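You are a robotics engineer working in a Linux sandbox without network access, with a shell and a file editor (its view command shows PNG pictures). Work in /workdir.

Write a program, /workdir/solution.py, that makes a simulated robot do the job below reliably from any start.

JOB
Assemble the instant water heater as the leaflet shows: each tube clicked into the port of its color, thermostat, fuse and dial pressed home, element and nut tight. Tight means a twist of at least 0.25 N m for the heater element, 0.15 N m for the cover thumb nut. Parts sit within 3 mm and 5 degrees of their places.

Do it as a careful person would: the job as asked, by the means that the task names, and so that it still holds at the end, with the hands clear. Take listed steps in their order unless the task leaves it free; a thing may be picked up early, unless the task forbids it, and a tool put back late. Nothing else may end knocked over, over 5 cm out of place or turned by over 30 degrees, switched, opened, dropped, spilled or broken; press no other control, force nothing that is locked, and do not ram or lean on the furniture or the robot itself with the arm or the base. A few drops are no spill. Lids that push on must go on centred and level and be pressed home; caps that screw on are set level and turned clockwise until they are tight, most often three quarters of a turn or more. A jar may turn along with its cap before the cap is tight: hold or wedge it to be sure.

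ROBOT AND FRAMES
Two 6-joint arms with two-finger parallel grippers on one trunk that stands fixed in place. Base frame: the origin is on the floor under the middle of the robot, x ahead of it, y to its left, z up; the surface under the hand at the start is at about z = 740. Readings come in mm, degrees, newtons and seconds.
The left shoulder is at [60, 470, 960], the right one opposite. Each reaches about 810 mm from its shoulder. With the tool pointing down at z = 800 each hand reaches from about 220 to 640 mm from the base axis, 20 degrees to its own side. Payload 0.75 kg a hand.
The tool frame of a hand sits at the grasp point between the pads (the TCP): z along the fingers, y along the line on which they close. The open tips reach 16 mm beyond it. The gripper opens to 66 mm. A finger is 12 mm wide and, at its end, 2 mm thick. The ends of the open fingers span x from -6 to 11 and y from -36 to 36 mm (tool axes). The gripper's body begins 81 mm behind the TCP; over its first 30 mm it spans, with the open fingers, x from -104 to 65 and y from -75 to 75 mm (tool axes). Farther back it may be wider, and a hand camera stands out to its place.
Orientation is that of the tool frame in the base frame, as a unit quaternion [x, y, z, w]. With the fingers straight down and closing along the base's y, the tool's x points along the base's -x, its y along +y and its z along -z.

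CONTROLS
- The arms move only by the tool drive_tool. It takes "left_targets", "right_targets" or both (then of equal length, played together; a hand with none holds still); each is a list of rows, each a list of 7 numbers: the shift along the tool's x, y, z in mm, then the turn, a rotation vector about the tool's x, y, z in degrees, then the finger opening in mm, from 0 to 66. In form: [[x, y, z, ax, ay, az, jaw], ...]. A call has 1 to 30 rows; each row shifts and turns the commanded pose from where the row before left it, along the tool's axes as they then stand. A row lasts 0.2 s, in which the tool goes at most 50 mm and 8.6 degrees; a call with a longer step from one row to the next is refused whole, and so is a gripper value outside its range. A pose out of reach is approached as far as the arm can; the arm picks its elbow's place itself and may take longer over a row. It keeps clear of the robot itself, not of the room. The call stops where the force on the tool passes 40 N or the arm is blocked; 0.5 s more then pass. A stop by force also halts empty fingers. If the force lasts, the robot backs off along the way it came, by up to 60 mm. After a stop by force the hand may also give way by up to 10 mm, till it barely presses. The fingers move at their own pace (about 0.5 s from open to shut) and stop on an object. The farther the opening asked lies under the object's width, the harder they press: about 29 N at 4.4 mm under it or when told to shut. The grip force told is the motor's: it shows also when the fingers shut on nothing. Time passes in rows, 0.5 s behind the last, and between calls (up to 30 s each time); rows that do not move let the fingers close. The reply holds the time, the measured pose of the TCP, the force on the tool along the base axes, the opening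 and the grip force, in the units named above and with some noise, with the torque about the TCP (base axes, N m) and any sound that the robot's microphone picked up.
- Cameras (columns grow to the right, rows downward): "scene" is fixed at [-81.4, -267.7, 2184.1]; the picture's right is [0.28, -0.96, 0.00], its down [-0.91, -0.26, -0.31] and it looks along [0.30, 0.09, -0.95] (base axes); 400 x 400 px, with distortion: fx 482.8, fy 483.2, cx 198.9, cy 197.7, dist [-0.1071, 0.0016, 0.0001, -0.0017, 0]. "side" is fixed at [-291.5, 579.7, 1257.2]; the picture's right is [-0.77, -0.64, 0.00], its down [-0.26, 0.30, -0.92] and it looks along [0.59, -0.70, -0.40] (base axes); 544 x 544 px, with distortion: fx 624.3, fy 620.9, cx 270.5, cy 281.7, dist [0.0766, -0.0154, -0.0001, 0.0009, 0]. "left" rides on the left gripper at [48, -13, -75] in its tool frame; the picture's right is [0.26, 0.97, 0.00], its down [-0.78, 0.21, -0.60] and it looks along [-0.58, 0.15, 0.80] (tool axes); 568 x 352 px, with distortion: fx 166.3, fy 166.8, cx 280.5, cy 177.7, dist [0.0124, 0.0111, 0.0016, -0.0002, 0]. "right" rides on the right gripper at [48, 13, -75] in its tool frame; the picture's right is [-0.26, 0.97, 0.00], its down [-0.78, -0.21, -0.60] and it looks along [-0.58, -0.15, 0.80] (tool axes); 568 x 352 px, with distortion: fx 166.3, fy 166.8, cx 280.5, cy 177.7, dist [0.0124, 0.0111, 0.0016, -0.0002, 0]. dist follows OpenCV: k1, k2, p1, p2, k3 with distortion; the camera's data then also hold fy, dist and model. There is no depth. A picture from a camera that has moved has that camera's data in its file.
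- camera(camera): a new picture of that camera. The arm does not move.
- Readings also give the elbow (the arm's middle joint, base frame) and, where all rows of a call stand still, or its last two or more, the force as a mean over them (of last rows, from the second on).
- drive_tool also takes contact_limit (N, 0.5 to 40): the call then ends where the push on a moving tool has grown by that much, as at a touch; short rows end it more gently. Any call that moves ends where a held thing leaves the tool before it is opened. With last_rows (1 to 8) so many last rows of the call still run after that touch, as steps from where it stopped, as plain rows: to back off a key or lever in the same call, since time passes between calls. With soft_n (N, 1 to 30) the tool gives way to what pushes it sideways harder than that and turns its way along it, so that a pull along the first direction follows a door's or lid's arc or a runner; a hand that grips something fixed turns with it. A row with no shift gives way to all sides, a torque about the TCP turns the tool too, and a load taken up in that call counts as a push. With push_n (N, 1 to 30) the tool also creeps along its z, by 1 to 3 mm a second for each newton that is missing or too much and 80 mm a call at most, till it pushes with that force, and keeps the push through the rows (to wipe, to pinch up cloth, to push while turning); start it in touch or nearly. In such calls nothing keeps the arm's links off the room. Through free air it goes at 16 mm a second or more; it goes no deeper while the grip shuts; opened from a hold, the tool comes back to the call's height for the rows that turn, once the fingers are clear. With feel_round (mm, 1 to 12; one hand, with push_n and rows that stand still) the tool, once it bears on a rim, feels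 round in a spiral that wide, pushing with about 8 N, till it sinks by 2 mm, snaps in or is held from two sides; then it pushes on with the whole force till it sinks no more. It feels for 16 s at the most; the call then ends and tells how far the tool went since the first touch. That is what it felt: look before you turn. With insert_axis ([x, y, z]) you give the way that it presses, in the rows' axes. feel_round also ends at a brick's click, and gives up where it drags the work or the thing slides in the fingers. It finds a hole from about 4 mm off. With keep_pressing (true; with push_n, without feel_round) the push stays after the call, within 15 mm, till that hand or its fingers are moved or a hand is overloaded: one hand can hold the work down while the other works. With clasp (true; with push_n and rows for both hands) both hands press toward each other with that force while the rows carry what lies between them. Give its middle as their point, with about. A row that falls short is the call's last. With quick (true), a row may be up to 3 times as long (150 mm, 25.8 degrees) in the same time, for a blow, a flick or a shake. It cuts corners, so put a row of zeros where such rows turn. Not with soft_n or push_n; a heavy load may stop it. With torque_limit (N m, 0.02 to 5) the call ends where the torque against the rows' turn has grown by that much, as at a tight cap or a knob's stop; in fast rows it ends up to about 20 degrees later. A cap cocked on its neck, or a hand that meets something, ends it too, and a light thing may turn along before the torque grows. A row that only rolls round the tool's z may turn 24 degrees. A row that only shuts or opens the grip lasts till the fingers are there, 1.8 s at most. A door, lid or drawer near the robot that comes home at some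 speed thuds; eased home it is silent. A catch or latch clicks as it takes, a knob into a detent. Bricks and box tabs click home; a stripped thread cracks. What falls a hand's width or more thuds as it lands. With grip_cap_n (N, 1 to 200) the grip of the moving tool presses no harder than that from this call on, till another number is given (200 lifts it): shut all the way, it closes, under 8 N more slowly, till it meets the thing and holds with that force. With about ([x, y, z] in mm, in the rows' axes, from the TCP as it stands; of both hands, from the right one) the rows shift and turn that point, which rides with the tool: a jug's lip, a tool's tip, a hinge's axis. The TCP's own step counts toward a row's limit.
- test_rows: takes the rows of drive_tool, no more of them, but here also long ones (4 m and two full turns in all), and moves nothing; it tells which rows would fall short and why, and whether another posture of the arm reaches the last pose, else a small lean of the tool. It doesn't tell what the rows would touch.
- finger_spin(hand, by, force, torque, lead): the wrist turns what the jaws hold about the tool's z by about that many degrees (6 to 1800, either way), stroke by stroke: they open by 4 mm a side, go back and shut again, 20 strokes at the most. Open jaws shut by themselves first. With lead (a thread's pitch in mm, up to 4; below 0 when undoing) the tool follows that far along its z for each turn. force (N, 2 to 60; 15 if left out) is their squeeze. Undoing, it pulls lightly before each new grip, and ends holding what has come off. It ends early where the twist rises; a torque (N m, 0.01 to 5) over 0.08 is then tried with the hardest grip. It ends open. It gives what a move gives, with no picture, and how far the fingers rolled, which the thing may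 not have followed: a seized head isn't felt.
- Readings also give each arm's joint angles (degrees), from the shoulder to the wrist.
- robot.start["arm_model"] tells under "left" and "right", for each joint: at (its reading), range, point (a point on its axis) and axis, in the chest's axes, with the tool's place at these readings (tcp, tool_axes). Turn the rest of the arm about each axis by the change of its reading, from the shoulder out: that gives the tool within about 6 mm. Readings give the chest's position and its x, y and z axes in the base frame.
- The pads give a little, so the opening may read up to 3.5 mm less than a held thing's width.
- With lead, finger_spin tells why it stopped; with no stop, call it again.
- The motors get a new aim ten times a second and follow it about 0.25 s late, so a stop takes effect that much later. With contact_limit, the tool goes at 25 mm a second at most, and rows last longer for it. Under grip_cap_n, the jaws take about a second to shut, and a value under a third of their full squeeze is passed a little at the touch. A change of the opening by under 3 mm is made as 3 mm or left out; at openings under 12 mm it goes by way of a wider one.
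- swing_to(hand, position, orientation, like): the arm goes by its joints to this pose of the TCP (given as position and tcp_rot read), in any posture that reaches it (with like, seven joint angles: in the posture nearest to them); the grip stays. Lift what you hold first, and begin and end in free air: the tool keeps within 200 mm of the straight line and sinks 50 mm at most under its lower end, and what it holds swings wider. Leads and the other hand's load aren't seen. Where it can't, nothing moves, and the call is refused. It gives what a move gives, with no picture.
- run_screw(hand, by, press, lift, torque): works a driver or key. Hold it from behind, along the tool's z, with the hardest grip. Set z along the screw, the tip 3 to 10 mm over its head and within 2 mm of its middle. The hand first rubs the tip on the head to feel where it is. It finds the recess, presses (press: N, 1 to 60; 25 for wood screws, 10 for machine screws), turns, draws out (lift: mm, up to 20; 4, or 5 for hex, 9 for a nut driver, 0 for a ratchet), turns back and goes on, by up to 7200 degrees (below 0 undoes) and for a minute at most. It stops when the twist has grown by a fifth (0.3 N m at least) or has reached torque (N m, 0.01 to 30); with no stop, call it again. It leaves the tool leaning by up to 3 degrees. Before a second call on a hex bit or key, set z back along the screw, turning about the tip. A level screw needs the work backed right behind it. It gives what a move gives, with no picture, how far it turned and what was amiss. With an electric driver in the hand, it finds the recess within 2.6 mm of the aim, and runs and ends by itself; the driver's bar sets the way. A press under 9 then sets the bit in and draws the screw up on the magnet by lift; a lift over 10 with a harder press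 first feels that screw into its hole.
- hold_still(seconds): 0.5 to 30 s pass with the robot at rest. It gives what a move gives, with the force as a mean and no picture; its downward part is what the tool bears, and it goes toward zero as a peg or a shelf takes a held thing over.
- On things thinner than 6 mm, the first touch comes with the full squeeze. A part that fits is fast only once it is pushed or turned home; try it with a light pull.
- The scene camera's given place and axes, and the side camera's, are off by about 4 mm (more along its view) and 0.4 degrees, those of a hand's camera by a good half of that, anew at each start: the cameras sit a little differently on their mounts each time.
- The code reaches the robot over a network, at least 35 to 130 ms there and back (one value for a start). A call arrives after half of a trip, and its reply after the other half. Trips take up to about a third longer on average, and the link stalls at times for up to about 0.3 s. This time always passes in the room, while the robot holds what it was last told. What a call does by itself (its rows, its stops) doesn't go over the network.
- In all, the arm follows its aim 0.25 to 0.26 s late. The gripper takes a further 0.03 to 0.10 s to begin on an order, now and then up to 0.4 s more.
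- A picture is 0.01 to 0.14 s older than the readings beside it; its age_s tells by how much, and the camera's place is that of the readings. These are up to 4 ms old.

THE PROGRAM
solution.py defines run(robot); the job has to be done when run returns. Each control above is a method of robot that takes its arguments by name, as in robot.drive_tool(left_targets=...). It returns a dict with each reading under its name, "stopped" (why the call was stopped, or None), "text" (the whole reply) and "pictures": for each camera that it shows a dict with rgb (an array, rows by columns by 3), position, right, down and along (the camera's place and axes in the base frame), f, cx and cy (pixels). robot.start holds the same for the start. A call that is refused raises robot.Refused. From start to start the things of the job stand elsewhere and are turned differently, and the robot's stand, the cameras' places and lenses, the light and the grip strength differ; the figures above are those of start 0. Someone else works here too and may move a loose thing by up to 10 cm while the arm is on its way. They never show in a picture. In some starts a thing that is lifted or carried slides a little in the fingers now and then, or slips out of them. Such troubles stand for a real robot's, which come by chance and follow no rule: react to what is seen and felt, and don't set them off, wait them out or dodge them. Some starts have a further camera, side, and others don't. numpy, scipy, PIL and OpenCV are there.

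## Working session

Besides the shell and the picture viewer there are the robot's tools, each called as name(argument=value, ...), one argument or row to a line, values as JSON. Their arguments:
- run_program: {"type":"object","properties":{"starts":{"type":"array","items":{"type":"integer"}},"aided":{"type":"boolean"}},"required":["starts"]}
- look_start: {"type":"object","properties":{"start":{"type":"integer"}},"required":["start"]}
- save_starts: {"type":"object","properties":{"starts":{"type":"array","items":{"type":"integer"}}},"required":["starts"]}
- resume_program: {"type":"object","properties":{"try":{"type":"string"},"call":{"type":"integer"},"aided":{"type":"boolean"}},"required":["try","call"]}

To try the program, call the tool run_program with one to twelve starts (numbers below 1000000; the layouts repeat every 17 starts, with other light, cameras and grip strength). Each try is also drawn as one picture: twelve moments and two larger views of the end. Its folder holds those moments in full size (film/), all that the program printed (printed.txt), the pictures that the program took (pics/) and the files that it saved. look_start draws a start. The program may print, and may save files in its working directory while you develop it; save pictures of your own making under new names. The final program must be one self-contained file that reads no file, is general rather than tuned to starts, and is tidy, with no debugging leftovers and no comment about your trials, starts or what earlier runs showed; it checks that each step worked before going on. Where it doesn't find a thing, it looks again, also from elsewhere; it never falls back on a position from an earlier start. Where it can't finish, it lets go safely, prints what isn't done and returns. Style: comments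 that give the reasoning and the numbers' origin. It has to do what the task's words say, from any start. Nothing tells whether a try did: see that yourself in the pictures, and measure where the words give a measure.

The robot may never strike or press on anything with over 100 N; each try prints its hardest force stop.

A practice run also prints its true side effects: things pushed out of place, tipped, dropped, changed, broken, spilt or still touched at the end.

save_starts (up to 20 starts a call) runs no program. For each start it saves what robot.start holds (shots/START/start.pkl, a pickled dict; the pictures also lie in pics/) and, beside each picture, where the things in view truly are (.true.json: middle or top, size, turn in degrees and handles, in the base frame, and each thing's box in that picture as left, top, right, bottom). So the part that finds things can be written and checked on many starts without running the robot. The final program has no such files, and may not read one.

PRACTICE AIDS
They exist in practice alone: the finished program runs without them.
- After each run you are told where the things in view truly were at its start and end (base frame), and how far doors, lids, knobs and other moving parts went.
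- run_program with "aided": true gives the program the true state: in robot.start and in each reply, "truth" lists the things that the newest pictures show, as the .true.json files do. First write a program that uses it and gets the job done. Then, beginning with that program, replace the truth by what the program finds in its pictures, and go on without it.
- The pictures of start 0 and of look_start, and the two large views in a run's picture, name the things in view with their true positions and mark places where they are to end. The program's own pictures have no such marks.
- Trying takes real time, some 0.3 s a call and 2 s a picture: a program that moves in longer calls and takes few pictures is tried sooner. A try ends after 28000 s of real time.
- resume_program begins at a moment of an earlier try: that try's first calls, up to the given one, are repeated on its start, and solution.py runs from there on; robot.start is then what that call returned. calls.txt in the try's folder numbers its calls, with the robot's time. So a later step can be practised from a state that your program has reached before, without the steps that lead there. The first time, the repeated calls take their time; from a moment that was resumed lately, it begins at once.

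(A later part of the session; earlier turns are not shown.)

run_program(
  starts=[18,19,20,25,29,30,32,33,17,38,24,31],
)

```text
start 18: the program ran to its end; ended at 1826 s after 1071 calls; force stops 2, the hardest at 40 N; side effects: none; picture: runs/027_start18/film.png
truly, at the start (base frame, mm): instant heater case middle [384.0, -59.0, 839.0], turned -64.0 degrees; heater gasket middle [292.0, 272.0, 748.0], turned -89.0 degrees; port collet middle [366.0, -287.0, 751.0], turned -98.0 degrees; port collet middle [356.0, -357.0, 751.0], turned -98.0 degrees; port collet middle [346.0, -426.0, 751.0], turned -98.0 degrees; wiring cover middle [482.0, 204.0, 768.0], turned -89.0 degrees; heater element middle [298.0, 132.0, 790.0], turned -89.0 degrees; thermostat middle [297.0, 202.0, 766.0], turned -89.0 degrees; thermal fuse middle [367.0, 272.0, 752.0], turned -89.0 degrees; cover thumb nut middle [284.0, -296.0, 750.0], turned -98.0 degrees; thermostat dial middle [270.0, -395.0, 751.0], turned -98.0 degrees; blue inlet tube middle [465.0, -302.0, 794.0], turned -98.0 degrees; white vent tube middle [455.0, -371.0, 794.0], turned -98.0 degrees; red outlet tube middle [445.0, -440.0, 794.0], turned -98.0 degrees; heater tray middle [397.0, 203.0, 778.0], turned -89.0 degrees; tube tray middle [376.0, -360.0, 757.0], turned -98.0 degrees
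truly, at the end (base frame, mm): instant heater case middle [383.0, -58.0, 839.0], turned -65.0 degrees; heater gasket middle [346.0, -25.0, 883.0], turned -152.0 degrees; port collet middle [427.0, -38.0, 892.0], turned -135.0 degrees; port collet middle [450.0, -87.0, 892.0], turned -150.0 degrees; port collet middle [403.0, 11.0, 892.0], turned -45.0 degrees; wiring cover middle [365.0, -67.0, 903.0], turned -62.0 degrees; heater element middle [345.0, -25.0, 861.0], turned -109.0 degrees; thermostat middle [401.0, -108.0, 902.0], turned -64.0 degrees; thermal fuse middle [367.0, -124.0, 887.0], turned 180.0 degrees; cover thumb nut middle [368.0, -72.0, 934.0], turned -100.0 degrees; thermostat dial middle [401.0, -108.0, 922.0], turned -1.0 degrees; blue inlet tube middle [403.0, 12.0, 929.0], turned -72.0 degrees; white vent tube middle [427.0, -38.0, 929.0], turned -60.0 degrees; red outlet tube middle [450.0, -88.0, 929.0], turned -60.0 degrees; tube tray middle [376.0, -360.0, 757.0], turned -98.0 degrees; heater tray middle [397.0, 203.0, 778.0], turned -89.0 degrees

start 19: the program ran to its end; ended at 1971 s after 1118 calls; force stops 0; side effects: none; picture: runs/027_start19/film.png
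truly, at the start (base frame, mm): instant heater case middle [415.0, -111.0, 839.0], turned 23.0 degrees; heater gasket middle [368.0, 210.0, 748.0], turned -85.0 degrees; port collet middle [413.0, -337.0, 751.0], turned -93.0 degrees; port collet middle [410.0, -407.0, 751.0], turned -93.0 degrees; port collet middle [407.0, -477.0, 751.0], turned -93.0 degrees; wiring cover middle [563.0, 157.0, 768.0], turned -85.0 degrees; heater element middle [385.0, 71.0, 790.0], turned -85.0 degrees; thermostat middle [379.0, 140.0, 766.0], turned -85.0 degrees; thermal fuse middle [443.0, 216.0, 752.0], turned -85.0 degrees; cover thumb nut middle [332.0, -353.0, 750.0], turned -93.0 degrees; thermostat dial middle [328.0, -453.0, 751.0], turned -93.0 degrees; blue inlet tube middle [513.0, -341.0, 794.0], turned -93.0 degrees; white vent tube middle [510.0, -411.0, 794.0], turned -93.0 degrees; red outlet tube middle [507.0, -481.0, 794.0], turned -93.0 degrees; heater tray middle [479.0, 149.0, 778.0], turned -85.0 degrees; tube tray middle [430.0, -408.0, 757.0], turned -93.0 degrees
truly, at the end (base frame, mm): instant heater case middle [417.0, -111.0, 839.0], turned 23.0 degrees; heater gasket middle [382.0, -148.0, 883.0], turned -164.0 degrees; port collet middle [448.0, -45.0, 892.0], turned -129.0 degrees; port collet middle [347.0, -89.0, 892.0], turned -118.0 degrees; port collet middle [398.0, -67.0, 892.0], turned 33.0 degrees; wiring cover middle [425.0, -129.0, 903.0], turned 23.0 degrees; heater element middle [381.0, -148.0, 861.0], turned -92.0 degrees; thermostat middle [467.0, -95.0, 902.0], turned -157.0 degrees; thermal fuse middle [482.0, -130.0, 887.0], turned 102.0 degrees; cover thumb nut middle [430.0, -127.0, 934.0], turned -94.0 degrees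; thermostat dial middle [467.0, -95.0, 922.0], turned -49.0 degrees; blue inlet tube middle [347.0, -88.0, 929.0], turned -52.0 degrees; white vent tube middle [398.0, -67.0, 929.0], turned -45.0 degrees; red outlet tube middle [448.0, -45.0, 929.0], turned -41.0 degrees; tube tray middle [431.0, -407.0, 757.0], turned -93.0 degrees; heater tray middle [478.0, 149.0, 778.0], turned -85.0 degrees

start 20: the program ran to its end; ended at 2232 s after 1365 calls; force stops 3, the hardest at 40 N; side effects: none; picture: runs/027_start20/film.png
truly, at the start (base frame, mm): instant heater case middle [459.0, -69.0, 839.0], turned -121.0 degrees; heater gasket middle [321.0, 271.0, 748.0], turned -93.0 degrees; port collet middle [404.0, -272.0, 751.0], turned -90.0 degrees; port collet middle [404.0, -342.0, 751.0], turned -90.0 degrees; port collet middle [404.0, -412.0, 751.0], turned -90.0 degrees; wiring cover middle [506.0, 190.0, 768.0], turned -93.0 degrees; heater element middle [318.0, 131.0, 790.0], turned -93.0 degrees; thermostat middle [322.0, 201.0, 766.0], turned -93.0 degrees; thermal fuse middle [396.0, 267.0, 752.0], turned -93.0 degrees; cover thumb nut middle [324.0, -292.0, 750.0], turned -90.0 degrees; thermostat dial middle [324.0, -392.0, 751.0], turned -90.0 degrees; blue inlet tube middle [504.0, -271.0, 794.0], turned -90.0 degrees; white vent tube middle [504.0, -341.0, 794.0], turned -90.0 degrees; red outlet tube middle [504.0, -411.0, 794.0], turned -90.0 degrees; tube tray middle [424.0, -342.0, 757.0], turned -90.0 degrees; heater tray middle [422.0, 195.0, 778.0], turned -93.0 degrees
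truly, at the end (base frame, mm): instant heater case middle [454.0, -66.0, 839.0], turned -117.0 degrees; heater gasket middle [457.0, -15.0, 883.0], turned 86.0 degrees; port collet middle [496.0, -88.0, 892.0], turned -51.0 degrees; port collet middle [471.0, -136.0, 892.0], turned -161.0 degrees; port collet middle [521.0, -39.0, 892.0], turned 25.0 degrees; wiring cover middle [436.0, -57.0, 903.0], turned -118.0 degrees; heater element middle [458.0, -15.0, 861.0], turned -109.0 degrees; thermostat middle [425.0, -110.0, 902.0], turned -117.0 degrees; thermal fuse middle [392.0, -92.0, 887.0], turned 120.0 degrees; cover thumb nut middle [433.0, -62.0, 934.0], turned -85.0 degrees; thermostat dial middle [425.0, -110.0, 922.0], turned -60.0 degrees; blue inlet tube middle [522.0, -39.0, 929.0], turned -56.0 degrees; white vent tube middle [496.0, -88.0, 929.0], turned -72.0 degrees; red outlet tube middle [471.0, -137.0, 929.0], turned -60.0 degrees; tube tray middle [423.0, -342.0, 757.0], turned -90.0 degrees; heater tray middle [421.0, 194.0, 778.0], turned -93.0 degrees

start 25: the program ran to its end; ended at 1811 s after 1063 calls; force stops 0; side effects: none; picture: runs/027_start25/film.png
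truly, at the start (base frame, mm): instant heater case middle [363.0, -63.0, 839.0], turned -165.0 degrees; heater gasket middle [302.0, 263.0, 748.0], turned -89.0 degrees; port collet middle [365.0, -251.0, 751.0], turned -99.0 degrees; port collet middle [355.0, -320.0, 751.0], turned -99.0 degrees; port collet middle [344.0, -389.0, 751.0], turned -99.0 degrees; wiring cover middle [493.0, 197.0, 768.0], turned -89.0 degrees; heater element middle [309.0, 124.0, 790.0], turned -89.0 degrees; thermostat middle [308.0, 194.0, 766.0], turned -89.0 degrees; thermal fuse middle [377.0, 265.0, 752.0], turned -89.0 degrees; cover thumb nut middle [283.0, -258.0, 750.0], turned -99.0 degrees; thermostat dial middle [268.0, -357.0, 751.0], turned -99.0 degrees; blue inlet tube middle [464.0, -266.0, 794.0], turned -99.0 degrees; white vent tube middle [453.0, -335.0, 794.0], turned -99.0 degrees; red outlet tube middle [443.0, -404.0, 794.0], turned -99.0 degrees; tube tray middle [374.0, -323.0, 757.0], turned -99.0 degrees; heater tray middle [408.0, 195.0, 778.0], turned -89.0 degrees
truly, at the end (base frame, mm): instant heater case middle [361.0, -61.0, 839.0], turned -164.0 degrees; heater gasket middle [401.0, -29.0, 883.0], turned -120.0 degrees; port collet middle [427.0, -92.0, 892.0], turned -71.0 degrees; port collet middle [374.0, -107.0, 892.0], turned -153.0 degrees; port collet middle [321.0, -122.0, 892.0], turned -150.0 degrees; wiring cover middle [355.0, -41.0, 903.0], turned -162.0 degrees; heater element middle [401.0, -29.0, 861.0], turned -128.0 degrees; thermostat middle [310.0, -71.0, 902.0], turned -163.0 degrees; thermal fuse middle [299.0, -34.0, 887.0], turned -103.0 degrees; cover thumb nut middle [350.0, -44.0, 934.0], turned -60.0 degrees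; thermostat dial middle [310.0, -71.0, 922.0], turned 139.0 degrees; blue inlet tube middle [427.0, -92.0, 929.0], turned -81.0 degrees; white vent tube middle [374.0, -107.0, 929.0], turned -70.0 degrees; red outlet tube middle [321.0, -122.0, 929.0], turned -54.0 degrees; tube tray middle [375.0, -323.0, 757.0], turned -99.0 degrees; heater tray middle [408.0, 195.0, 778.0], turned -89.0 degrees

start 29: the program ran to its end; ended at 1883 s after 1115 calls; force stops 0; side effects: none; picture: runs/027_start29/film.png
truly, at the start (base frame, mm): instant heater case middle [369.0, -122.0, 839.0], turned -114.0 degrees; heater gasket middle [345.0, 223.0, 748.0], turned -89.0 degrees; port collet middle [401.0, -320.0, 751.0], turned -86.0 degrees; port collet middle [406.0, -390.0, 751.0], turned -86.0 degrees; port collet middle [411.0, -460.0, 751.0], turned -86.0 degrees; wiring cover middle [535.0, 155.0, 768.0], turned -89.0 degrees; heater element middle [351.0, 83.0, 790.0], turned -89.0 degrees; thermostat middle [350.0, 153.0, 766.0], turned -89.0 degrees; thermal fuse middle [420.0, 224.0, 752.0], turned -89.0 degrees; cover thumb nut middle [323.0, -346.0, 750.0], turned -86.0 degrees; thermostat dial middle [330.0, -445.0, 751.0], turned -86.0 degrees; blue inlet tube middle [501.0, -313.0, 794.0], turned -86.0 degrees; white vent tube middle [506.0, -383.0, 794.0], turned -86.0 degrees; red outlet tube middle [511.0, -452.0, 794.0], turned -86.0 degrees; tube tray middle [426.0, -388.0, 757.0], turned -86.0 degrees; heater tray middle [450.0, 154.0, 778.0], turned -89.0 degrees
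truly, at the end (base frame, mm): instant heater case middle [367.0, -122.0, 839.0], turned -114.0 degrees; heater gasket middle [367.0, -71.0, 883.0], turned -174.0 degrees; port collet middle [389.0, -191.0, 892.0], turned 27.0 degrees; port collet middle [410.0, -141.0, 892.0], turned -135.0 degrees; port collet middle [433.0, -91.0, 892.0], turned 38.0 degrees; wiring cover middle [349.0, -114.0, 903.0], turned -114.0 degrees; heater element middle [367.0, -71.0, 861.0], turned -123.0 degrees; thermostat middle [341.0, -167.0, 902.0], turned -113.0 degrees; thermal fuse middle [306.0, -152.0, 887.0], turned 128.0 degrees; cover thumb nut middle [346.0, -119.0, 934.0], turned -63.0 degrees; thermostat dial middle [341.0, -167.0, 922.0], turned -34.0 degrees; blue inlet tube middle [433.0, -91.0, 929.0], turned -50.0 degrees; white vent tube middle [411.0, -141.0, 929.0], turned -65.0 degrees; red outlet tube middle [389.0, -191.0, 929.0], turned -46.0 degrees; tube tray middle [428.0, -388.0, 757.0], turned -86.0 degrees; heater tray middle [450.0, 153.0, 778.0], turned -89.0 degrees

start 30: the program ran to its end; ended at 1836 s after 1064 calls; force stops 0; side effects: none; picture: runs/027_start30/film.png
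truly, at the start (base frame, mm): instant heater case middle [359.0, -79.0, 839.0], turned -97.0 degrees; heater gasket middle [333.0, 235.0, 748.0], turned -84.0 degrees; port collet middle [422.0, -287.0, 751.0], turned -89.0 degrees; port collet middle [423.0, -357.0, 751.0], turned -89.0 degrees; port collet middle [424.0, -427.0, 751.0], turned -89.0 degrees; wiring cover middle [529.0, 187.0, 768.0], turned -84.0 degrees; heater element middle [353.0, 97.0, 790.0], turned -84.0 degrees; thermostat middle [345.0, 166.0, 766.0], turned -84.0 degrees; thermal fuse middle [407.0, 244.0, 752.0], turned -84.0 degrees; cover thumb nut middle [342.0, -308.0, 750.0], turned -89.0 degrees; thermostat dial middle [344.0, -408.0, 751.0], turned -89.0 degrees; blue inlet tube middle [522.0, -285.0, 794.0], turned -89.0 degrees; white vent tube middle [523.0, -355.0, 794.0], turned -89.0 degrees; red outlet tube middle [524.0, -425.0, 794.0], turned -89.0 degrees; heater tray middle [445.0, 177.0, 778.0], turned -84.0 degrees; tube tray middle [443.0, -356.0, 757.0], turned -89.0 degrees
truly, at the end (base frame, mm): instant heater case middle [358.0, -77.0, 839.0], turned -98.0 degrees; heater gasket middle [344.0, -29.0, 883.0], turned -128.0 degrees; port collet middle [406.0, -84.0, 892.0], turned 51.0 degrees; port collet middle [399.0, -138.0, 892.0], turned -140.0 degrees; port collet middle [413.0, -29.0, 892.0], turned 37.0 degrees; wiring cover middle [338.0, -75.0, 903.0], turned -98.0 degrees; heater element middle [344.0, -28.0, 861.0], turned -83.0 degrees; thermostat middle [346.0, -128.0, 902.0], turned -97.0 degrees; thermal fuse middle [309.0, -123.0, 887.0], turned 150.0 degrees; cover thumb nut middle [337.0, -81.0, 934.0], turned -95.0 degrees; thermostat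 dial middle [346.0, -128.0, 922.0], turned -38.0 degrees; blue inlet tube middle [413.0, -29.0, 929.0], turned -51.0 degrees; white vent tube middle [406.0, -84.0, 929.0], turned -51.0 degrees; red outlet tube middle [398.0, -138.0, 929.0], turned -54.0 degrees; tube tray middle [444.0, -356.0, 757.0], turned -89.0 degrees; heater tray middle [445.0, 178.0, 778.0], turned -84.0 degrees

start 32: the program ran to its end; ended at 2090 s after 1226 calls; force stops 0; side effects: none; picture: runs/027_start32/film.png
truly, at the start (base frame, mm): instant heater case middle [461.0, -131.0, 839.0], turned 158.0 degrees; heater gasket middle [318.0, 214.0, 748.0], turned -93.0 degrees; port collet middle [407.0, -371.0, 751.0], turned -91.0 degrees; port collet middle [406.0, -441.0, 751.0], turned -91.0 degrees; port collet middle [405.0, -511.0, 751.0], turned -91.0 degrees; wiring cover middle [504.0, 133.0, 768.0], turned -93.0 degrees; heater element middle [315.0, 74.0, 790.0], turned -93.0 degrees; thermostat middle [319.0, 143.0, 766.0], turned -93.0 degrees; thermal fuse middle [393.0, 210.0, 752.0], turned -93.0 degrees; cover thumb nut middle [327.0, -390.0, 750.0], turned -91.0 degrees; thermostat dial middle [326.0, -490.0, 751.0], turned -91.0 degrees; blue inlet tube middle [507.0, -372.0, 794.0], turned -91.0 degrees; white vent tube middle [506.0, -442.0, 794.0], turned -91.0 degrees; red outlet tube middle [505.0, -512.0, 794.0], turned -91.0 degrees; tube tray middle [426.0, -441.0, 757.0], turned -91.0 degrees; heater tray middle [419.0, 138.0, 778.0], turned -93.0 degrees
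truly, at the end (base frame, mm): instant heater case middle [462.0, -129.0, 839.0], turned 158.0 degrees; heater gasket middle [513.0, -128.0, 883.0], turned 167.0 degrees; port collet middle [496.0, -194.0, 892.0], turned -129.0 degrees; port collet middle [445.0, -174.0, 892.0], turned -119.0 degrees; port collet middle [394.0, -154.0, 892.0], turned 27.0 degrees; wiring cover middle [470.0, -111.0, 903.0], turned 157.0 degrees; heater element middle [513.0, -128.0, 861.0], turned -143.0 degrees; thermostat middle [416.0, -106.0, 902.0], turned -21.0 degrees; thermal fuse middle [430.0, -70.0, 887.0], turned -151.0 degrees; cover thumb nut middle [464.0, -109.0, 934.0], turned -76.0 degrees; thermostat dial middle [416.0, -106.0, 922.0], turned -40.0 degrees; blue inlet tube middle [496.0, -194.0, 929.0], turned -65.0 degrees; white vent tube middle [445.0, -174.0, 929.0], turned -55.0 degrees; red outlet tube middle [394.0, -154.0, 929.0], turned -40.0 degrees; tube tray middle [425.0, -441.0, 757.0], turned -91.0 degrees; heater tray middle [418.0, 138.0, 778.0], turned -93.0 degrees

start 33: the program ran to its end; ended at 2487 s after 1410 calls; force stops 1, the hardest at 40 N; side effects: none; picture: runs/027_start33/film.png
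truly, at the start (base frame, mm): instant heater case middle [375.0, -88.0, 839.0], turned -79.0 degrees; heater gasket middle [308.0, 237.0, 748.0], turned -89.0 degrees; port collet middle [405.0, -353.0, 751.0], turned -87.0 degrees; port collet middle [408.0, -423.0, 751.0], turned -87.0 degrees; port collet middle [411.0, -493.0, 751.0], turned -87.0 degrees; wiring cover middle [499.0, 169.0, 768.0], turned -89.0 degrees; heater element middle [315.0, 97.0, 790.0], turned -89.0 degrees; thermostat middle [314.0, 167.0, 766.0], turned -89.0 degrees; thermal fuse middle [383.0, 238.0, 752.0], turned -89.0 degrees; cover thumb nut middle [326.0, -377.0, 750.0], turned -87.0 degrees; thermostat dial middle [330.0, -476.0, 751.0], turned -87.0 degrees; blue inlet tube middle [504.0, -348.0, 794.0], turned -87.0 degrees; white vent tube middle [508.0, -418.0, 794.0], turned -87.0 degrees; red outlet tube middle [511.0, -488.0, 794.0], turned -87.0 degrees; tube tray middle [428.0, -422.0, 757.0], turned -87.0 degrees; heater tray middle [414.0, 168.0, 778.0], turned -89.0 degrees
truly, at the end (base frame, mm): instant heater case middle [371.0, -83.0, 839.0], turned -78.0 degrees; heater gasket middle [342.0, -41.0, 883.0], turned 150.0 degrees; port collet middle [430.0, -127.0, 892.0], turned -131.0 degrees; port collet middle [418.0, -73.0, 892.0], turned -130.0 degrees; port collet middle [406.0, -20.0, 892.0], turned 56.0 degrees; wiring cover middle [352.0, -88.0, 903.0], turned -77.0 degrees; heater element middle [342.0, -42.0, 861.0], turned -90.0 degrees; thermostat middle [377.0, -135.0, 902.0], turned -77.0 degrees; thermal fuse middle [340.0, -143.0, 887.0], turned 82.0 degrees; cover thumb nut middle [353.0, -93.0, 934.0], turned -62.0 degrees; thermostat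 dial middle [377.0, -135.0, 922.0], turned -2.0 degrees; blue inlet tube middle [407.0, -20.0, 929.0], turned -45.0 degrees; white vent tube middle [418.0, -74.0, 929.0], turned -60.0 degrees; red outlet tube middle [430.0, -127.0, 929.0], turned -35.0 degrees; tube tray middle [428.0, -422.0, 757.0], turned -87.0 degrees; heater tray middle [414.0, 168.0, 778.0], turned -89.0 degrees

start 17: the program ran to its end; ended at 2011 s after 1141 calls; force stops 1, the hardest at 40 N; side effects: none; picture: runs/027_start17/film.png
truly, at the start (base frame, mm): instant heater case middle [368.0, -94.0, 839.0], turned 16.0 degrees; heater gasket middle [275.0, 240.0, 748.0], turned -79.0 degrees; port collet middle [355.0, -264.0, 751.0], turned -90.0 degrees; port collet middle [355.0, -334.0, 751.0], turned -90.0 degrees; port collet middle [355.0, -404.0, 751.0], turned -90.0 degrees; wiring cover middle [475.0, 209.0, 768.0], turned -79.0 degrees; heater element middle [308.0, 103.0, 790.0], turned -79.0 degrees; thermostat middle [294.0, 172.0, 766.0], turned -79.0 degrees; thermal fuse middle [348.0, 254.0, 752.0], turned -79.0 degrees; cover thumb nut middle [275.0, -284.0, 750.0], turned -90.0 degrees; thermostat dial middle [275.0, -384.0, 751.0], turned -90.0 degrees; blue inlet tube middle [455.0, -264.0, 794.0], turned -90.0 degrees; white vent tube middle [455.0, -334.0, 794.0], turned -90.0 degrees; red outlet tube middle [455.0, -404.0, 794.0], turned -90.0 degrees; tube tray middle [375.0, -334.0, 757.0], turned -90.0 degrees; heater tray middle [392.0, 192.0, 778.0], turned -79.0 degrees
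truly, at the end (base frame, mm): instant heater case middle [369.0, -94.0, 839.0], turned 16.0 degrees; heater gasket middle [328.0, -126.0, 883.0], turned 72.0 degrees; port collet middle [303.0, -63.0, 892.0], turned 58.0 degrees; port collet middle [356.0, -48.0, 892.0], turned -128.0 degrees; port collet middle [409.0, -33.0, 892.0], turned -124.0 degrees; wiring cover middle [375.0, -113.0, 903.0], turned 14.0 degrees; heater element middle [329.0, -126.0, 861.0], turned -88.0 degrees; thermostat middle [421.0, -85.0, 902.0], turned -163.0 degrees; thermal fuse middle [431.0, -122.0, 887.0], turned 103.0 degrees; cover thumb nut middle [380.0, -112.0, 934.0], turned -69.0 degrees; thermostat dial middle [421.0, -85.0, 922.0], turned -60.0 degrees; blue inlet tube middle [303.0, -63.0, 929.0], turned -60.0 degrees; white vent tube middle [356.0, -48.0, 929.0], turned -58.0 degrees; red outlet tube middle [409.0, -33.0, 929.0], turned -58.0 degrees; tube tray middle [376.0, -334.0, 757.0], turned -90.0 degrees; heater tray middle [391.0, 191.0, 778.0], turned -79.0 degrees

start 38: the program ran to its end; ended at 2690 s after 1532 calls; force stops 2, the hardest at 40 N; side effects: none; picture: runs/027_start38/film.png
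truly, at the start (base frame, mm): instant heater case middle [435.0, -65.0, 839.0], turned -61.0 degrees; heater gasket middle [332.0, 266.0, 748.0], turned -83.0 degrees; port collet middle [401.0, -258.0, 751.0], turned -87.0 degrees; port collet middle [405.0, -328.0, 751.0], turned -87.0 degrees; port collet middle [409.0, -398.0, 751.0], turned -87.0 degrees; wiring cover middle [529.0, 219.0, 768.0], turned -83.0 degrees; heater element middle [353.0, 127.0, 790.0], turned -83.0 degrees; thermostat middle [345.0, 197.0, 766.0], turned -83.0 degrees; thermal fuse middle [407.0, 275.0, 752.0], turned -83.0 degrees; cover thumb nut middle [322.0, -282.0, 750.0], turned -87.0 degrees; thermostat dial middle [328.0, -382.0, 751.0], turned -87.0 degrees; blue inlet tube middle [501.0, -253.0, 794.0], turned -87.0 degrees; white vent tube middle [505.0, -323.0, 794.0], turned -87.0 degrees; red outlet tube middle [509.0, -392.0, 794.0], turned -87.0 degrees; tube tray middle [425.0, -327.0, 757.0], turned -87.0 degrees; heater tray middle [445.0, 209.0, 778.0], turned -83.0 degrees
truly, at the end (base frame, mm): instant heater case middle [432.0, -65.0, 839.0], turned -60.0 degrees; heater gasket middle [391.0, -35.0, 883.0], turned -109.0 degrees; port collet middle [500.0, -89.0, 892.0], turned -15.0 degrees; port collet middle [446.0, 6.0, 892.0], turned -59.0 degrees; port collet middle [474.0, -41.0, 892.0], turned -63.0 degrees; wiring cover middle [415.0, -75.0, 903.0], turned -60.0 degrees; heater element middle [391.0, -34.0, 861.0], turned -111.0 degrees; thermostat middle [453.0, -113.0, 902.0], turned -60.0 degrees; thermal fuse middle [420.0, -132.0, 887.0], turned 158.0 degrees; cover thumb nut middle [417.0, -80.0, 934.0], turned -85.0 degrees; thermostat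 dial middle [453.0, -113.0, 922.0], turned -103.0 degrees; blue inlet tube middle [446.0, 6.0, 929.0], turned -74.0 degrees; white vent tube middle [474.0, -44.0, 926.0], turned -58.0 degrees; red outlet tube middle [508.0, -392.0, 794.0], turned -87.0 degrees; tube tray middle [425.0, -326.0, 757.0], turned -87.0 degrees; heater tray middle [444.0, 209.0, 778.0], turned -84.0 degrees

start 24: the program ran to its end; ended at 2623 s after 1463 calls; force stops 3, the hardest at 40 N; side effects: none; picture: runs/027_start24/film.png
truly, at the start (base frame, mm): instant heater case middle [453.0, -33.0, 839.0], turned -17.0 degrees; heater gasket middle [326.0, 286.0, 748.0], turned -89.0 degrees; port collet middle [408.0, -298.0, 751.0], turned -85.0 degrees; port collet middle [415.0, -368.0, 751.0], turned -85.0 degrees; port collet middle [421.0, -438.0, 751.0], turned -85.0 degrees; wiring cover middle [517.0, 219.0, 768.0], turned -89.0 degrees; heater element middle [332.0, 146.0, 790.0], turned -89.0 degrees; thermostat middle [332.0, 216.0, 766.0], turned -89.0 degrees; thermal fuse middle [401.0, 287.0, 752.0], turned -89.0 degrees; cover thumb nut middle [330.0, -326.0, 750.0], turned -85.0 degrees; thermostat dial middle [340.0, -425.0, 751.0], turned -85.0 degrees; blue inlet tube middle [508.0, -289.0, 794.0], turned -85.0 degrees; white vent tube middle [514.0, -359.0, 794.0], turned -85.0 degrees; red outlet tube middle [521.0, -428.0, 794.0], turned -85.0 degrees; tube tray middle [435.0, -366.0, 757.0], turned -85.0 degrees; heater tray middle [432.0, 218.0, 778.0], turned -89.0 degrees
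truly, at the end (base frame, mm): instant heater case middle [453.0, -33.0, 839.0], turned -17.0 degrees; heater gasket middle [401.0, -38.0, 883.0], turned 151.0 degrees; port collet middle [467.0, 12.0, 892.0], turned -37.0 degrees; port collet middle [521.0, 3.0, 892.0], turned -35.0 degrees; port collet middle [414.0, 30.0, 892.0], turned 114.0 degrees; wiring cover middle [447.0, -52.0, 903.0], turned -17.0 degrees; heater element middle [402.0, -38.0, 861.0], turned -120.0 degrees; thermostat middle [501.0, -53.0, 902.0], turned 163.0 degrees; thermal fuse middle [490.0, -90.0, 887.0], turned -121.0 degrees; cover thumb nut middle [452.0, -54.0, 934.0], turned -106.0 degrees; thermostat dial middle [501.0, -53.0, 922.0], turned 136.0 degrees; blue inlet tube middle [508.0, -289.0, 794.0], turned -85.0 degrees; white vent tube middle [514.0, -359.0, 794.0], turned -85.0 degrees; red outlet tube middle [519.0, -429.0, 794.0], turned 145.0 degrees; tube tray middle [435.0, -366.0, 757.0], turned -85.0 degrees; heater tray middle [432.0, 218.0, 778.0], turned -89.0 degrees

start 31: the program ran to its end; ended at 1886 s after 1102 calls; force stops 1, the hardest at 40 N; side effects: none; picture: runs/027_start31/film.png
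truly, at the start (base frame, mm): instant heater case middle [421.0, -114.0, 839.0], turned -105.0 degrees; heater gasket middle [306.0, 233.0, 748.0], turned -90.0 degrees; port collet middle [412.0, -371.0, 751.0], turned -90.0 degrees; port collet middle [412.0, -441.0, 751.0], turned -90.0 degrees; port collet middle [412.0, -511.0, 751.0], turned -90.0 degrees; wiring cover middle [498.0, 148.0, 768.0], turned -80.0 degrees; heater element middle [312.0, 93.0, 790.0], turned -90.0 degrees; thermostat middle [311.0, 163.0, 766.0], turned -90.0 degrees; thermal fuse middle [381.0, 234.0, 752.0], turned -90.0 degrees; cover thumb nut middle [332.0, -391.0, 750.0], turned -90.0 degrees; thermostat dial middle [332.0, -491.0, 751.0], turned -90.0 degrees; blue inlet tube middle [512.0, -371.0, 794.0], turned -90.0 degrees; white vent tube middle [512.0, -441.0, 794.0], turned -90.0 degrees; red outlet tube middle [512.0, -511.0, 794.0], turned -90.0 degrees; tube tray middle [432.0, -441.0, 757.0], turned -90.0 degrees; heater tray middle [411.0, 164.0, 778.0], turned -90.0 degrees
truly, at the end (base frame, mm): instant heater case middle [420.0, -112.0, 839.0], turned -105.0 degrees; heater gasket middle [414.0, -61.0, 883.0], turned 153.0 degrees; port collet middle [452.0, -178.0, 892.0], turned -153.0 degrees; port collet middle [467.0, -125.0, 892.0], turned -125.0 degrees; port collet middle [481.0, -72.0, 892.0], turned -46.0 degrees; wiring cover middle [402.0, -107.0, 903.0], turned -106.0 degrees; heater element middle [413.0, -62.0, 861.0], turned -114.0 degrees; thermostat middle [402.0, -161.0, 902.0], turned -104.0 degrees; thermal fuse middle [365.0, -151.0, 887.0], turned 152.0 degrees; cover thumb nut middle [399.0, -113.0, 934.0], turned -70.0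 degrees; thermostat dial middle [402.0, -161.0, 922.0], turned -31.0 degrees; blue inlet tube middle [481.0, -72.0, 929.0], turned -58.0 degrees; white vent tube middle [467.0, -125.0, 929.0], turned -46.0 degrees; red outlet tube middle [452.0, -178.0, 929.0], turned -46.0 degrees; tube tray middle [429.0, -441.0, 757.0], turned -90.0 degrees; heater tray middle [411.0, 164.0, 778.0], turned -90.0 degrees
```

```bash
cd /workdir; ls; ls runs | tail -30; wc -l src/*; cat dev/say.sh dev/mk.sh
```

```text
__pycache__
dev
old
pics
runs
shots
solution.py
src
start0
v
025_start15
025_start16
025_start2
025_start4
025_start6
025_start9
026_start1
026_start10
026_start11
026_start12
026_start14
026_start2
026_start3
026_start5
026_start6
026_start7
026_start8
026_start9
027_start17
027_start18
027_start19
027_start20
027_start24
027_start25
027_start29
027_start30
027_start31
027_start32
027_start33
027_start38
  194 src/a_geom.py
  118 src/b_parts.py
  178 src/c_see.py
  320 src/d_arm.py
  297 src/f_hands.py
  205 src/g_find.py
  254 src/h_steps.py
  176 src/i_job.py
 1742 total
#!/bin/bash
for d in /workdir/runs/$1_start*; do echo "$(basename $d): $(cut -c1-${2:-150} $d/say.txt | sed 's/(the readings are.*//;s/the commanded pose.*//;s/; the comm.*//' | tr '\n' ' ' | tr -s ' ')"; done
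#!/bin/bash
cd /workdir
if [ "$1" = final ]; then cat src/[a-z]_*.py > solution.py; else cat src/[a-z]_*.py dev/dbg.py dev/${1:-exp}.py > solution.py; fi
python3 -m py_compile solution.py && cat src/[a-z]_*.py > dev/core.py
```

```bash
cd /workdir; cat runs/027_start38/say.txt | cut -c1-220 | tail -60; echo ------; cat runs/027_start24/say.txt | cut -c1-220 | tail -60
```

```text
gas:l9+0.1
ele:l15+0.5
the:r0---+c
Trouble: the fuse does not go into its seat.
   t 941 +++?? ['install', 'put_in']
fus:r0+c
col:r12+0.2
   ! 1173 stopped in row 6 (right hand): the force on the tool passed its limit at 40 N (the readings are from after the stop); the commanded pose is now the measured one
col:r9+-0.4
   ! 1249 stopped in row 6 (right hand): the force on the tool passed its limit at 40 N (the readings are from after the stop); the commanded pose is now the measured one
col:r6+-0.3
cov:r0+0.1
thu:r0+0.2
   ! 1799 heard: pop
dia:r0+c
blu:r21+c
Trouble: the white tube is not seen in its seat.
   t 2042 ---+uuuu ['install', 'put_in', 'see_seated']
Trouble: the fingers shut to 0 mm on the white tube.
   t 2060  ['install', 'put_in', 'fetch', 'take', 'pick']
Trouble: the white tube cannot be found.
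   t 2141  ['install', 'put_in', 'fetch', 'take', 'locate']
Trouble: the white tube cannot be found.
   t 2233  ['install', 'put_in', 'fetch', 'take', 'locate']
Trouble: the white tube cannot be found.
   t 2399  ['install', 'put_in', 'fetch', 'take', 'locate']
Trouble: the white tube cannot be found.
   t 2486  ['install', 'put_in', 'fetch', 'take', 'locate']
Trouble: the white tube cannot be found.
   t 2598  ['install', 'put_in', 'fetch', 'take', 'locate']
Trouble: the white tube cannot be found.
   t 2682  ['install', 'put_in', 'fetch', 'take', 'locate']
Not done: white tube, red tube
------
gas:r0+0.1
ele:l15+0.8
the:r18+c
fus:r0+c
   ! 1032 stopped in row 6 (left hand): the force on the tool passed its limit at 40 N (the readings are from after the stop); the commanded pose is now the measured one
col:l24+-0.4
   ! 1194 stopped in row 3 (left hand): the force on the tool passed its limit at 40 N (the readings are from after the stop); the commanded pose is now the measured one
col:l12+-0.7
   ! 1359 stopped in row 6 (left hand): the force on the tool passed its limit at 40 N (the readings are from after the stop); the commanded pose is now the measured one
col:l0+-0.6
cov:r6+0.2
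thu:r6+-0.2
   ! 1920 heard: pop
dia:r12+c
Trouble: the red tube does not go into its seat.
   t 2109 ------- ['install', 'put_in']
Trouble: the case is not where it was seen.
   t 2115  ['install', 'put_in', 'insert', 'approach', 'sc', 'see_case']
Trouble: the case is not where it was seen.
   t 2189  ['install', 'put_in', 'insert', 'approach', 'sc', 'see_case']
Trouble: the case cannot be found.
   t 2294  ['find_case']
Trouble: the case is not where it was seen.
   t 2364  ['install', 'put_in', 'insert', 'approach', 'sc', 'see_case']
Trouble: the case is not where it was seen.
   t 2437  ['install', 'put_in', 'insert', 'approach', 'sc', 'see_case']
Trouble: the case cannot be found.
   t 2542  ['find_case']
Trouble: the case is not where it was seen.
   t 2580  ['install', 'put_in', 'insert', 'approach', 'sc', 'see_case']
Not done: red tube, white tube, blue tube
```

```bash
cd /workdir; cat src/a_geom.py src/b_parts.py
```

```text
import collections
import dataclasses
import functools
import itertools
import re

import cv2
import numpy as np
from scipy.optimize import least_squares
from scipy.spatial import ConvexHull
from scipy.spatial.transform import Rotation


class Trouble(Exception):
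    """A step did not work; the text says what was seen or felt."""


class Stopped(Trouble):
    """The robot ended a move early."""


class GivenUp(Exception):
    """A step failed every time it was tried."""


# ---------------------------------------------------------------- poses
# Poses are 4 x 4 matrices in mm; angles are in degrees throughout.

def pose(axes=np.eye(3), origin=(0, 0, 0)):
    matrix = np.eye(4)
    matrix[:3, :3], matrix[:3, 3] = axes, origin
    return matrix


def inverse(matrix):
    return pose(matrix[:3, :3].T, -matrix[:3, :3].T @ matrix[:3, 3])


def carry(matrix, points):
    return np.asarray(points, float) @ matrix[:3, :3].T + matrix[:3, 3]


def about_y(angle):
    c, s = np.cos(np.radians(angle)), np.sin(np.radians(angle))
    return np.array([[c, 0, s], [0, 1, 0], [-s, 0, c]])


def about_z(angle):
    c, s = np.cos(np.radians(angle)), np.sin(np.radians(angle))
    return np.array([[c, -s, 0], [s, c, 0], [0, 0, 1]])


def upright(origin, yaw=0):
    return pose(about_z(yaw), origin)


def shifted(matrix, x=0, y=0, z=0):
    return pose(matrix[:3, :3], matrix[:3, 3] + [x, y, z])


def from_twist(twist):
    """The pose of a shift and a rotation vector."""
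    return pose(cv2.Rodrigues(np.radians(np.array(twist[3:], float)))[0], twist[:3])


def to_twist(matrix):
    return np.r_[matrix[:3, 3], Rotation.from_matrix(matrix[:3, :3]).as_rotvec(degrees=True)]


def heading(vector):
    return np.degrees(np.arctan2(vector[1], vector[0]))


def wrapped(angle, period=360):
    return (angle + period / 2) % period - period / 2


def tool_axes(yaw, lean=0):
    """Fingers down with the camera on the side opposite to `yaw`; `lean` swings the
    fingertips toward `yaw`. The closing line stays level, so a held part stays upright."""
    return about_z(yaw) @ about_y(180 - lean)


# ---------------------------------------------------------------- shapes

def ring(radius, z, x=0, y=0, count=None, start=0):
    """Points round a level circle, about 2 mm apart unless a count is given."""
    count = count or int(np.clip(np.pi * radius, 16, 48))
    angles = np.radians(start + np.arange(count) * 360 / count)
    return np.c_[x + radius * np.cos(angles), y + radius * np.sin(angles), np.full(count, z)]


def rectangle(length, width, z, x=0, y=0):
    return np.array([[x + a * length / 2, y + b * width / 2, z] for a, b in ((1, 1), (-1, 1), (-1, -1), (1, -1))])


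def segment(start, end, spacing=2.0):
    """Points and directions along a straight edge, clear of its corners."""
    start, way = np.array(start, float), np.subtract(end, start)
    length = np.linalg.norm(way)
    count = int(np.clip(length / spacing, 2, 40))
    shares = (np.arange(count) + 1) / (count + 1)
    return np.c_[start + shares[:, None] * way, np.tile(way / length, (count, 1))]


def solid(points):
    """The convex hull of points as planes (normal, offset); inside is negative."""
    return np.unique(ConvexHull(points).equations.round(6), axis=0)


def box(length, width, foot, top, x=0, y=0):
    return solid(np.r_[rectangle(length, width, foot, x, y), rectangle(length, width, top, x, y)])


def clearance(points, solids):
    """Each point's distance from the nearest solid (never too large)."""
    return np.min([(points @ planes[:, :3].T + planes[:, 3]).max(1) for planes in solids], 0)


def placed(solids, matrix):
    return [planes @ inverse(matrix) for planes in solids]


def screened(points, eye, solids, margin):
    """Which points have one of the solids, grown by `margin`, between them and the eye."""
    hidden = np.zeros(len(points), bool)
    for planes in solids:
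        height = points @ planes[:, :3].T + planes[:, 3] - margin
        slope = (eye - points) @ planes[:, :3].T
        crossing = -height / np.where(np.abs(slope) < 1e-9, 1e-9, slope)
        enters = np.where(slope < 0, crossing, 0).max(1)
        leaves = np.where(slope >= 0, crossing, 1).min(1)
        hidden |= np.maximum(enters, 0) < np.minimum(leaves, 1)
    return hidden


class Shape:
    """A thing's edges (to measure it), solids (what it hides) and colours (to find it)."""

    def __init__(self):
        self.edges = np.zeros((0, 6))
        self.drums, self.solids, self.patches = [], [], []
        self.corners = np.zeros((0, 3))

    def circle(self, radius, z, x=0, y=0):
        points = ring(radius, z, x, y)
        tangents = np.cross([0, 0, 1], points - [x, y, z]) / radius
        self.edges = np.r_[self.edges, np.c_[points, tangents]]
        return self

    def polygon(self, corners):
        sides = [segment(a, b) for a, b in zip(corners, np.roll(corners, -1, 0))]
        self.edges = np.vstack([self.edges] + sides)
        return self

    def drum(self, radius, foot, top, x=0, y=0, rims=(True, True)):
        """An upright cylinder; `rims` tells whether its foot and its top show as edges."""
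        for z in itertools.compress((foot, top), rims):
            self.circle(radius, z, x, y)
        self.drums.append((radius, foot, top, x, y))
        return self.hull(np.r_[ring(radius, foot, x, y, 20), ring(radius, top, x, y, 20)])

    def prism(self, corners, foot, with_foot=True):
        below = corners * [1, 1, 0] + [0, 0, foot]
        self.polygon(corners)
        if with_foot:
            self.polygon(below)
            self.edges = np.vstack([self.edges] + [segment(a, b) for a, b in zip(corners, below)])
        return self.hull(np.r_[corners, below])

    def hull(self, corners):
        self.solids.append(solid(corners))
        self.corners = np.r_[self.corners, corners]
        return self

    def patch(self, colour, points, around=None):
        """Points that have this colour, and points around them that have not."""
        self.patches.append((colour, np.array(points, float), True))
        if around is not None:
            self.patches.append((colour, around, False))
        return self

    def outline(self, eye):
        """The edge points, with their directions, that the thing shows to this eye."""
        edges = [self.edges]
        for radius, foot, top, x, y in self.drums:
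            towards = eye[:2] - [x, y]
            if np.hypot(*towards) > 2 * radius and top - foot > 4:
                spread = np.degrees(np.arccos(radius / np.hypot(*towards)))
                for side in (-spread, spread):
                    low = ring(radius, foot, x, y, 1, heading(towards) + side)[0]
                    edges.append(segment(low, low + [0, 0, top - foot]))
        edges = np.vstack(edges)
        return edges[~screened(edges[:, :3], eye, self.solids, -0.15)]


# ---------------------------------------------------------------- the things
# Sizes are measured in close-up pictures. A part's frame is the middle of its foot, the
# case's frame the middle of its top plate, with the ports along +y.
PORTS = {"blue": (-55, 48), "white": (0, 48), "red": (55, 48)}
HOLE, STUD, BRACKET, FUSE_RING = (-47, -20), (6, -20), (52, -5), (52, -43)
TABLE, TRAY, PLATE = 740, 744, 880
STAND_TOP, STAND_FRONT = 833, 195

CASE = Shape().polygon(rectangle(172, 132, 0)).circle(13.7, 0, *HOLE)
CASE.drum(4, 0, 47, *STUD, rims=(False, False)).circle(3.1, 57.5, *STUD)
for _port in PORTS.values():
    CASE.drum(12, 0, 11.8, *_port).circle(6.4, 11.8, *_port)
CASE_BULK = [box(174, 134, TABLE - PLATE, 0), box(8, 8, 0, 58, *STUD), box(134, 24, 0, 12, 0, 48)]


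@dataclasses.dataclass(eq=False)
class Kind:
    """A sort of part."""

    shape: Shape
    widths: dict            # its width between the pads for each way they may lie on it
    grip: float             # the fingertips' height over its foot
    aside: float = 0        # how far from its axis it is gripped
    ledge: float = 0        # the height of what the fingertips land on beside it; None if on nothing
    perch: float = 0        # how high its holder keeps it
    sunk: float = 0         # how much of it the holder hides
    draw: float = 6         # how far it is lifted straight out of its holder
    period: int = 0         # the turn after which it looks the same; 0 if it is round
    large: bool = False     # a picture shows its distance and tilt better than the arm's readings tell them
    keyed: bool = False     # its turn in the seat matters
    face: tuple = None      # the height and the opening at which the fingertips can press on its top
    clicks: bool = False    # it is heard going home
    twist: float = 0        # the torque (N m) at which its thread is tight

    @property
    def top(self):
        return self.shape.corners[:, 2].max()

    def holder(self, place):
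        return placed([box(40, 40, -9, self.sunk)], place) if self.sunk else []


def all_round(width):
    return dict.fromkeys(range(0, 360, 15), width)


HOUSING = Kind(CASE, {}, grip=0, period=360)
# The gasket would squash across its middle, so it is taken by its wall.
GASKET = Kind(Shape().drum(21, 0, 8).circle(14.4, 8), all_round(8), grip=3, aside=17.7, large=True)
ELEMENT = Kind(Shape().prism(ring(21.8, 83, count=8), 70).circle(11.9, 86),
               all_round(44), grip=71, ledge=None, perch=3, draw=80, period=45, large=True, twist=0.25)
THERMOSTAT = Kind(Shape().prism(rectangle(29, 21.5, 20), 0).drum(4.2, 20, 35.7).drum(3, 35.7, 44.5, rims=(False, True)),
                  {0: 22, 90: 30, 180: 22, 270: 30}, grip=7, period=180, keyed=True, face=(20, 15), clicks=True)
FUSE = Kind(Shape().drum(7.3, 0, 15.8, rims=(False, True)).circle(7.7, 1.7), all_round(15), grip=7, face=(16, 0), clicks=True)
COLLET = Kind(Shape().drum(10.05, 6, 14).circle(5.65, 14).circle(4.3, 12.5), all_round(20), grip=8, draw=12, face=(14, 12))
COVER = Kind(Shape().prism(rectangle(162, 86, 35, -6), 0).drum(15, 35, 49).circle(4.8, 49)
             .circle(5.3, 35, 46, 15).polygon(rectangle(52.5, 36, 35, -52.3)),
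             all_round(30), grip=38, ledge=35, period=360, large=True, keyed=True)
NUT = Kind(Shape().drum(12.35, 3, 10.9).circle(3.45, 11.8), all_round(25), grip=4, twist=0.15)
DIAL = Kind(Shape().drum(14.9, 0, 13.6).circle(10.9, 14.9).circle(8, 14.9),
            all_round(30), grip=4, face=(14, 12), clicks=True)
TUBE = Kind(Shape().drum(7, 70, 99, rims=(True, False)).circle(6.4, 100).circle(3.85, 100).drum(4.05, 0, 70, rims=(True, False)),
            all_round(14), grip=76, ledge=None, sunk=32, draw=40, large=True, face=(100, 0), clicks=True)

# The first two patches of each thing are round, so they can be looked for before its turn is known.
CASE.patch("red", ring(9.2, 11.8, *PORTS["red"], 6), ring(22, 6, *PORTS["red"], 8))
CASE.patch("blue", ring(9.2, 11.8, *PORTS["blue"], 6), ring(22, 6, *PORTS["blue"], 8))
GASKET.shape.patch("orange", ring(17.7, 8, count=8), np.r_[ring(29, 4, count=8), ring(6, 4, count=4)])
ELEMENT.shape.patch("ivory", ring(7, 86, count=6), ring(18, 83, count=8)).patch("brass", ring(17, 83, count=8))
THERMOSTAT.shape.patch("brown", ring(8.5, 20, count=8), ring(27, 12, count=8))
FUSE.shape.patch("green", ring(3.5, 15.8, count=6), ring(16, 9, count=8))
COLLET.shape.patch("grey", ring(8, 14, count=8)).patch("black", ring(1.5, 13, count=4))
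COVER.shape.patch("black", ring(1.5, 49, count=4)).patch("silver", ring(10, 49, count=8))
COVER.shape.patch("yellow", rectangle(40, 26, 35, -52.3), rectangle(64, 50, 35, -52.3))
COVER.shape.patch("silver", np.r_[rectangle(40, 66, 35, 42), rectangle(70, 66, 35, -42)])
NUT.shape.patch("charcoal", ring(8.5, 11, count=8), ring(20, 6, count=8))
DIAL.shape.patch("ivory", ring(4, 14.9, count=6)).patch("pink", ring(9.5, 14.9, count=8), ring(22, 8, count=8))
# A tube has its own colour and stands in a black sleeve.
TUBE.shape.patch(None, np.r_[ring(5.2, 100, count=6), ring(3, 86, count=4), ring(1, 60, count=2)])
TUBE.shape.patch("black", ring(2, 14, count=4), ring(20, 0, count=8))


class Part:
    """One part. Its seat lies at `spot` on the case, its foot `home` above the plate when it is
    in. It first meets the seat `entry` higher than that and slides in freely down to `rest`.
    `place` is where it was last seen."""

    def __init__(self, name, kind, spot, home, entry, rest, colour=None):
        self.name, self.kind, self.colour = name, kind, colour
        self.seat, self.entry, self.rest = upright((*spot, home)), entry, rest
        self.place = self.last_seen = None
        # It stands in its seat; it can no longer be taken out; it has clicked or is tight.
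        self.fitted = self.caught = self.fast = False
        self.regrips = 0

    @property
    def found_again(self):
        """Whether it was missed at close range, and a new search led back to the same place."""
        return self.last_seen is not None and np.hypot(*(self.place[:3, 3] - self.last_seen)[:2]) < 12

    def lose(self):
        if self.place is not None and not self.fitted:
            self.place, self.last_seen = None, self.place[:3, 3]


def all_parts():
    """The parts in the leaflet's order."""
    return [Part("gasket", GASKET, HOLE, 0, 3, 0),
            Part("element", ELEMENT, HOLE, -62, 70, 5),
            Part("thermostat", THERMOSTAT, BRACKET, 0, 3.5, 0.5),
            Part("fuse", FUSE, FUSE_RING, 0, 3, 0.5),
            *[Part(f"collet for the {colour} port", COLLET, spot, 5.8, 6, 1.8) for colour, spot in PORTS.items()],
            Part("cover", COVER, STUD, 0, 24, 0),
            Part("thumb nut", NUT, STUD, 49, 8.5, 5),
            Part("dial", DIAL, BRACKET, 36, 9, 7.5),
            *[Part(f"{colour} tube", TUBE, spot, 0, 19.8, 2.5, colour) for colour, spot in PORTS.items()]]
```

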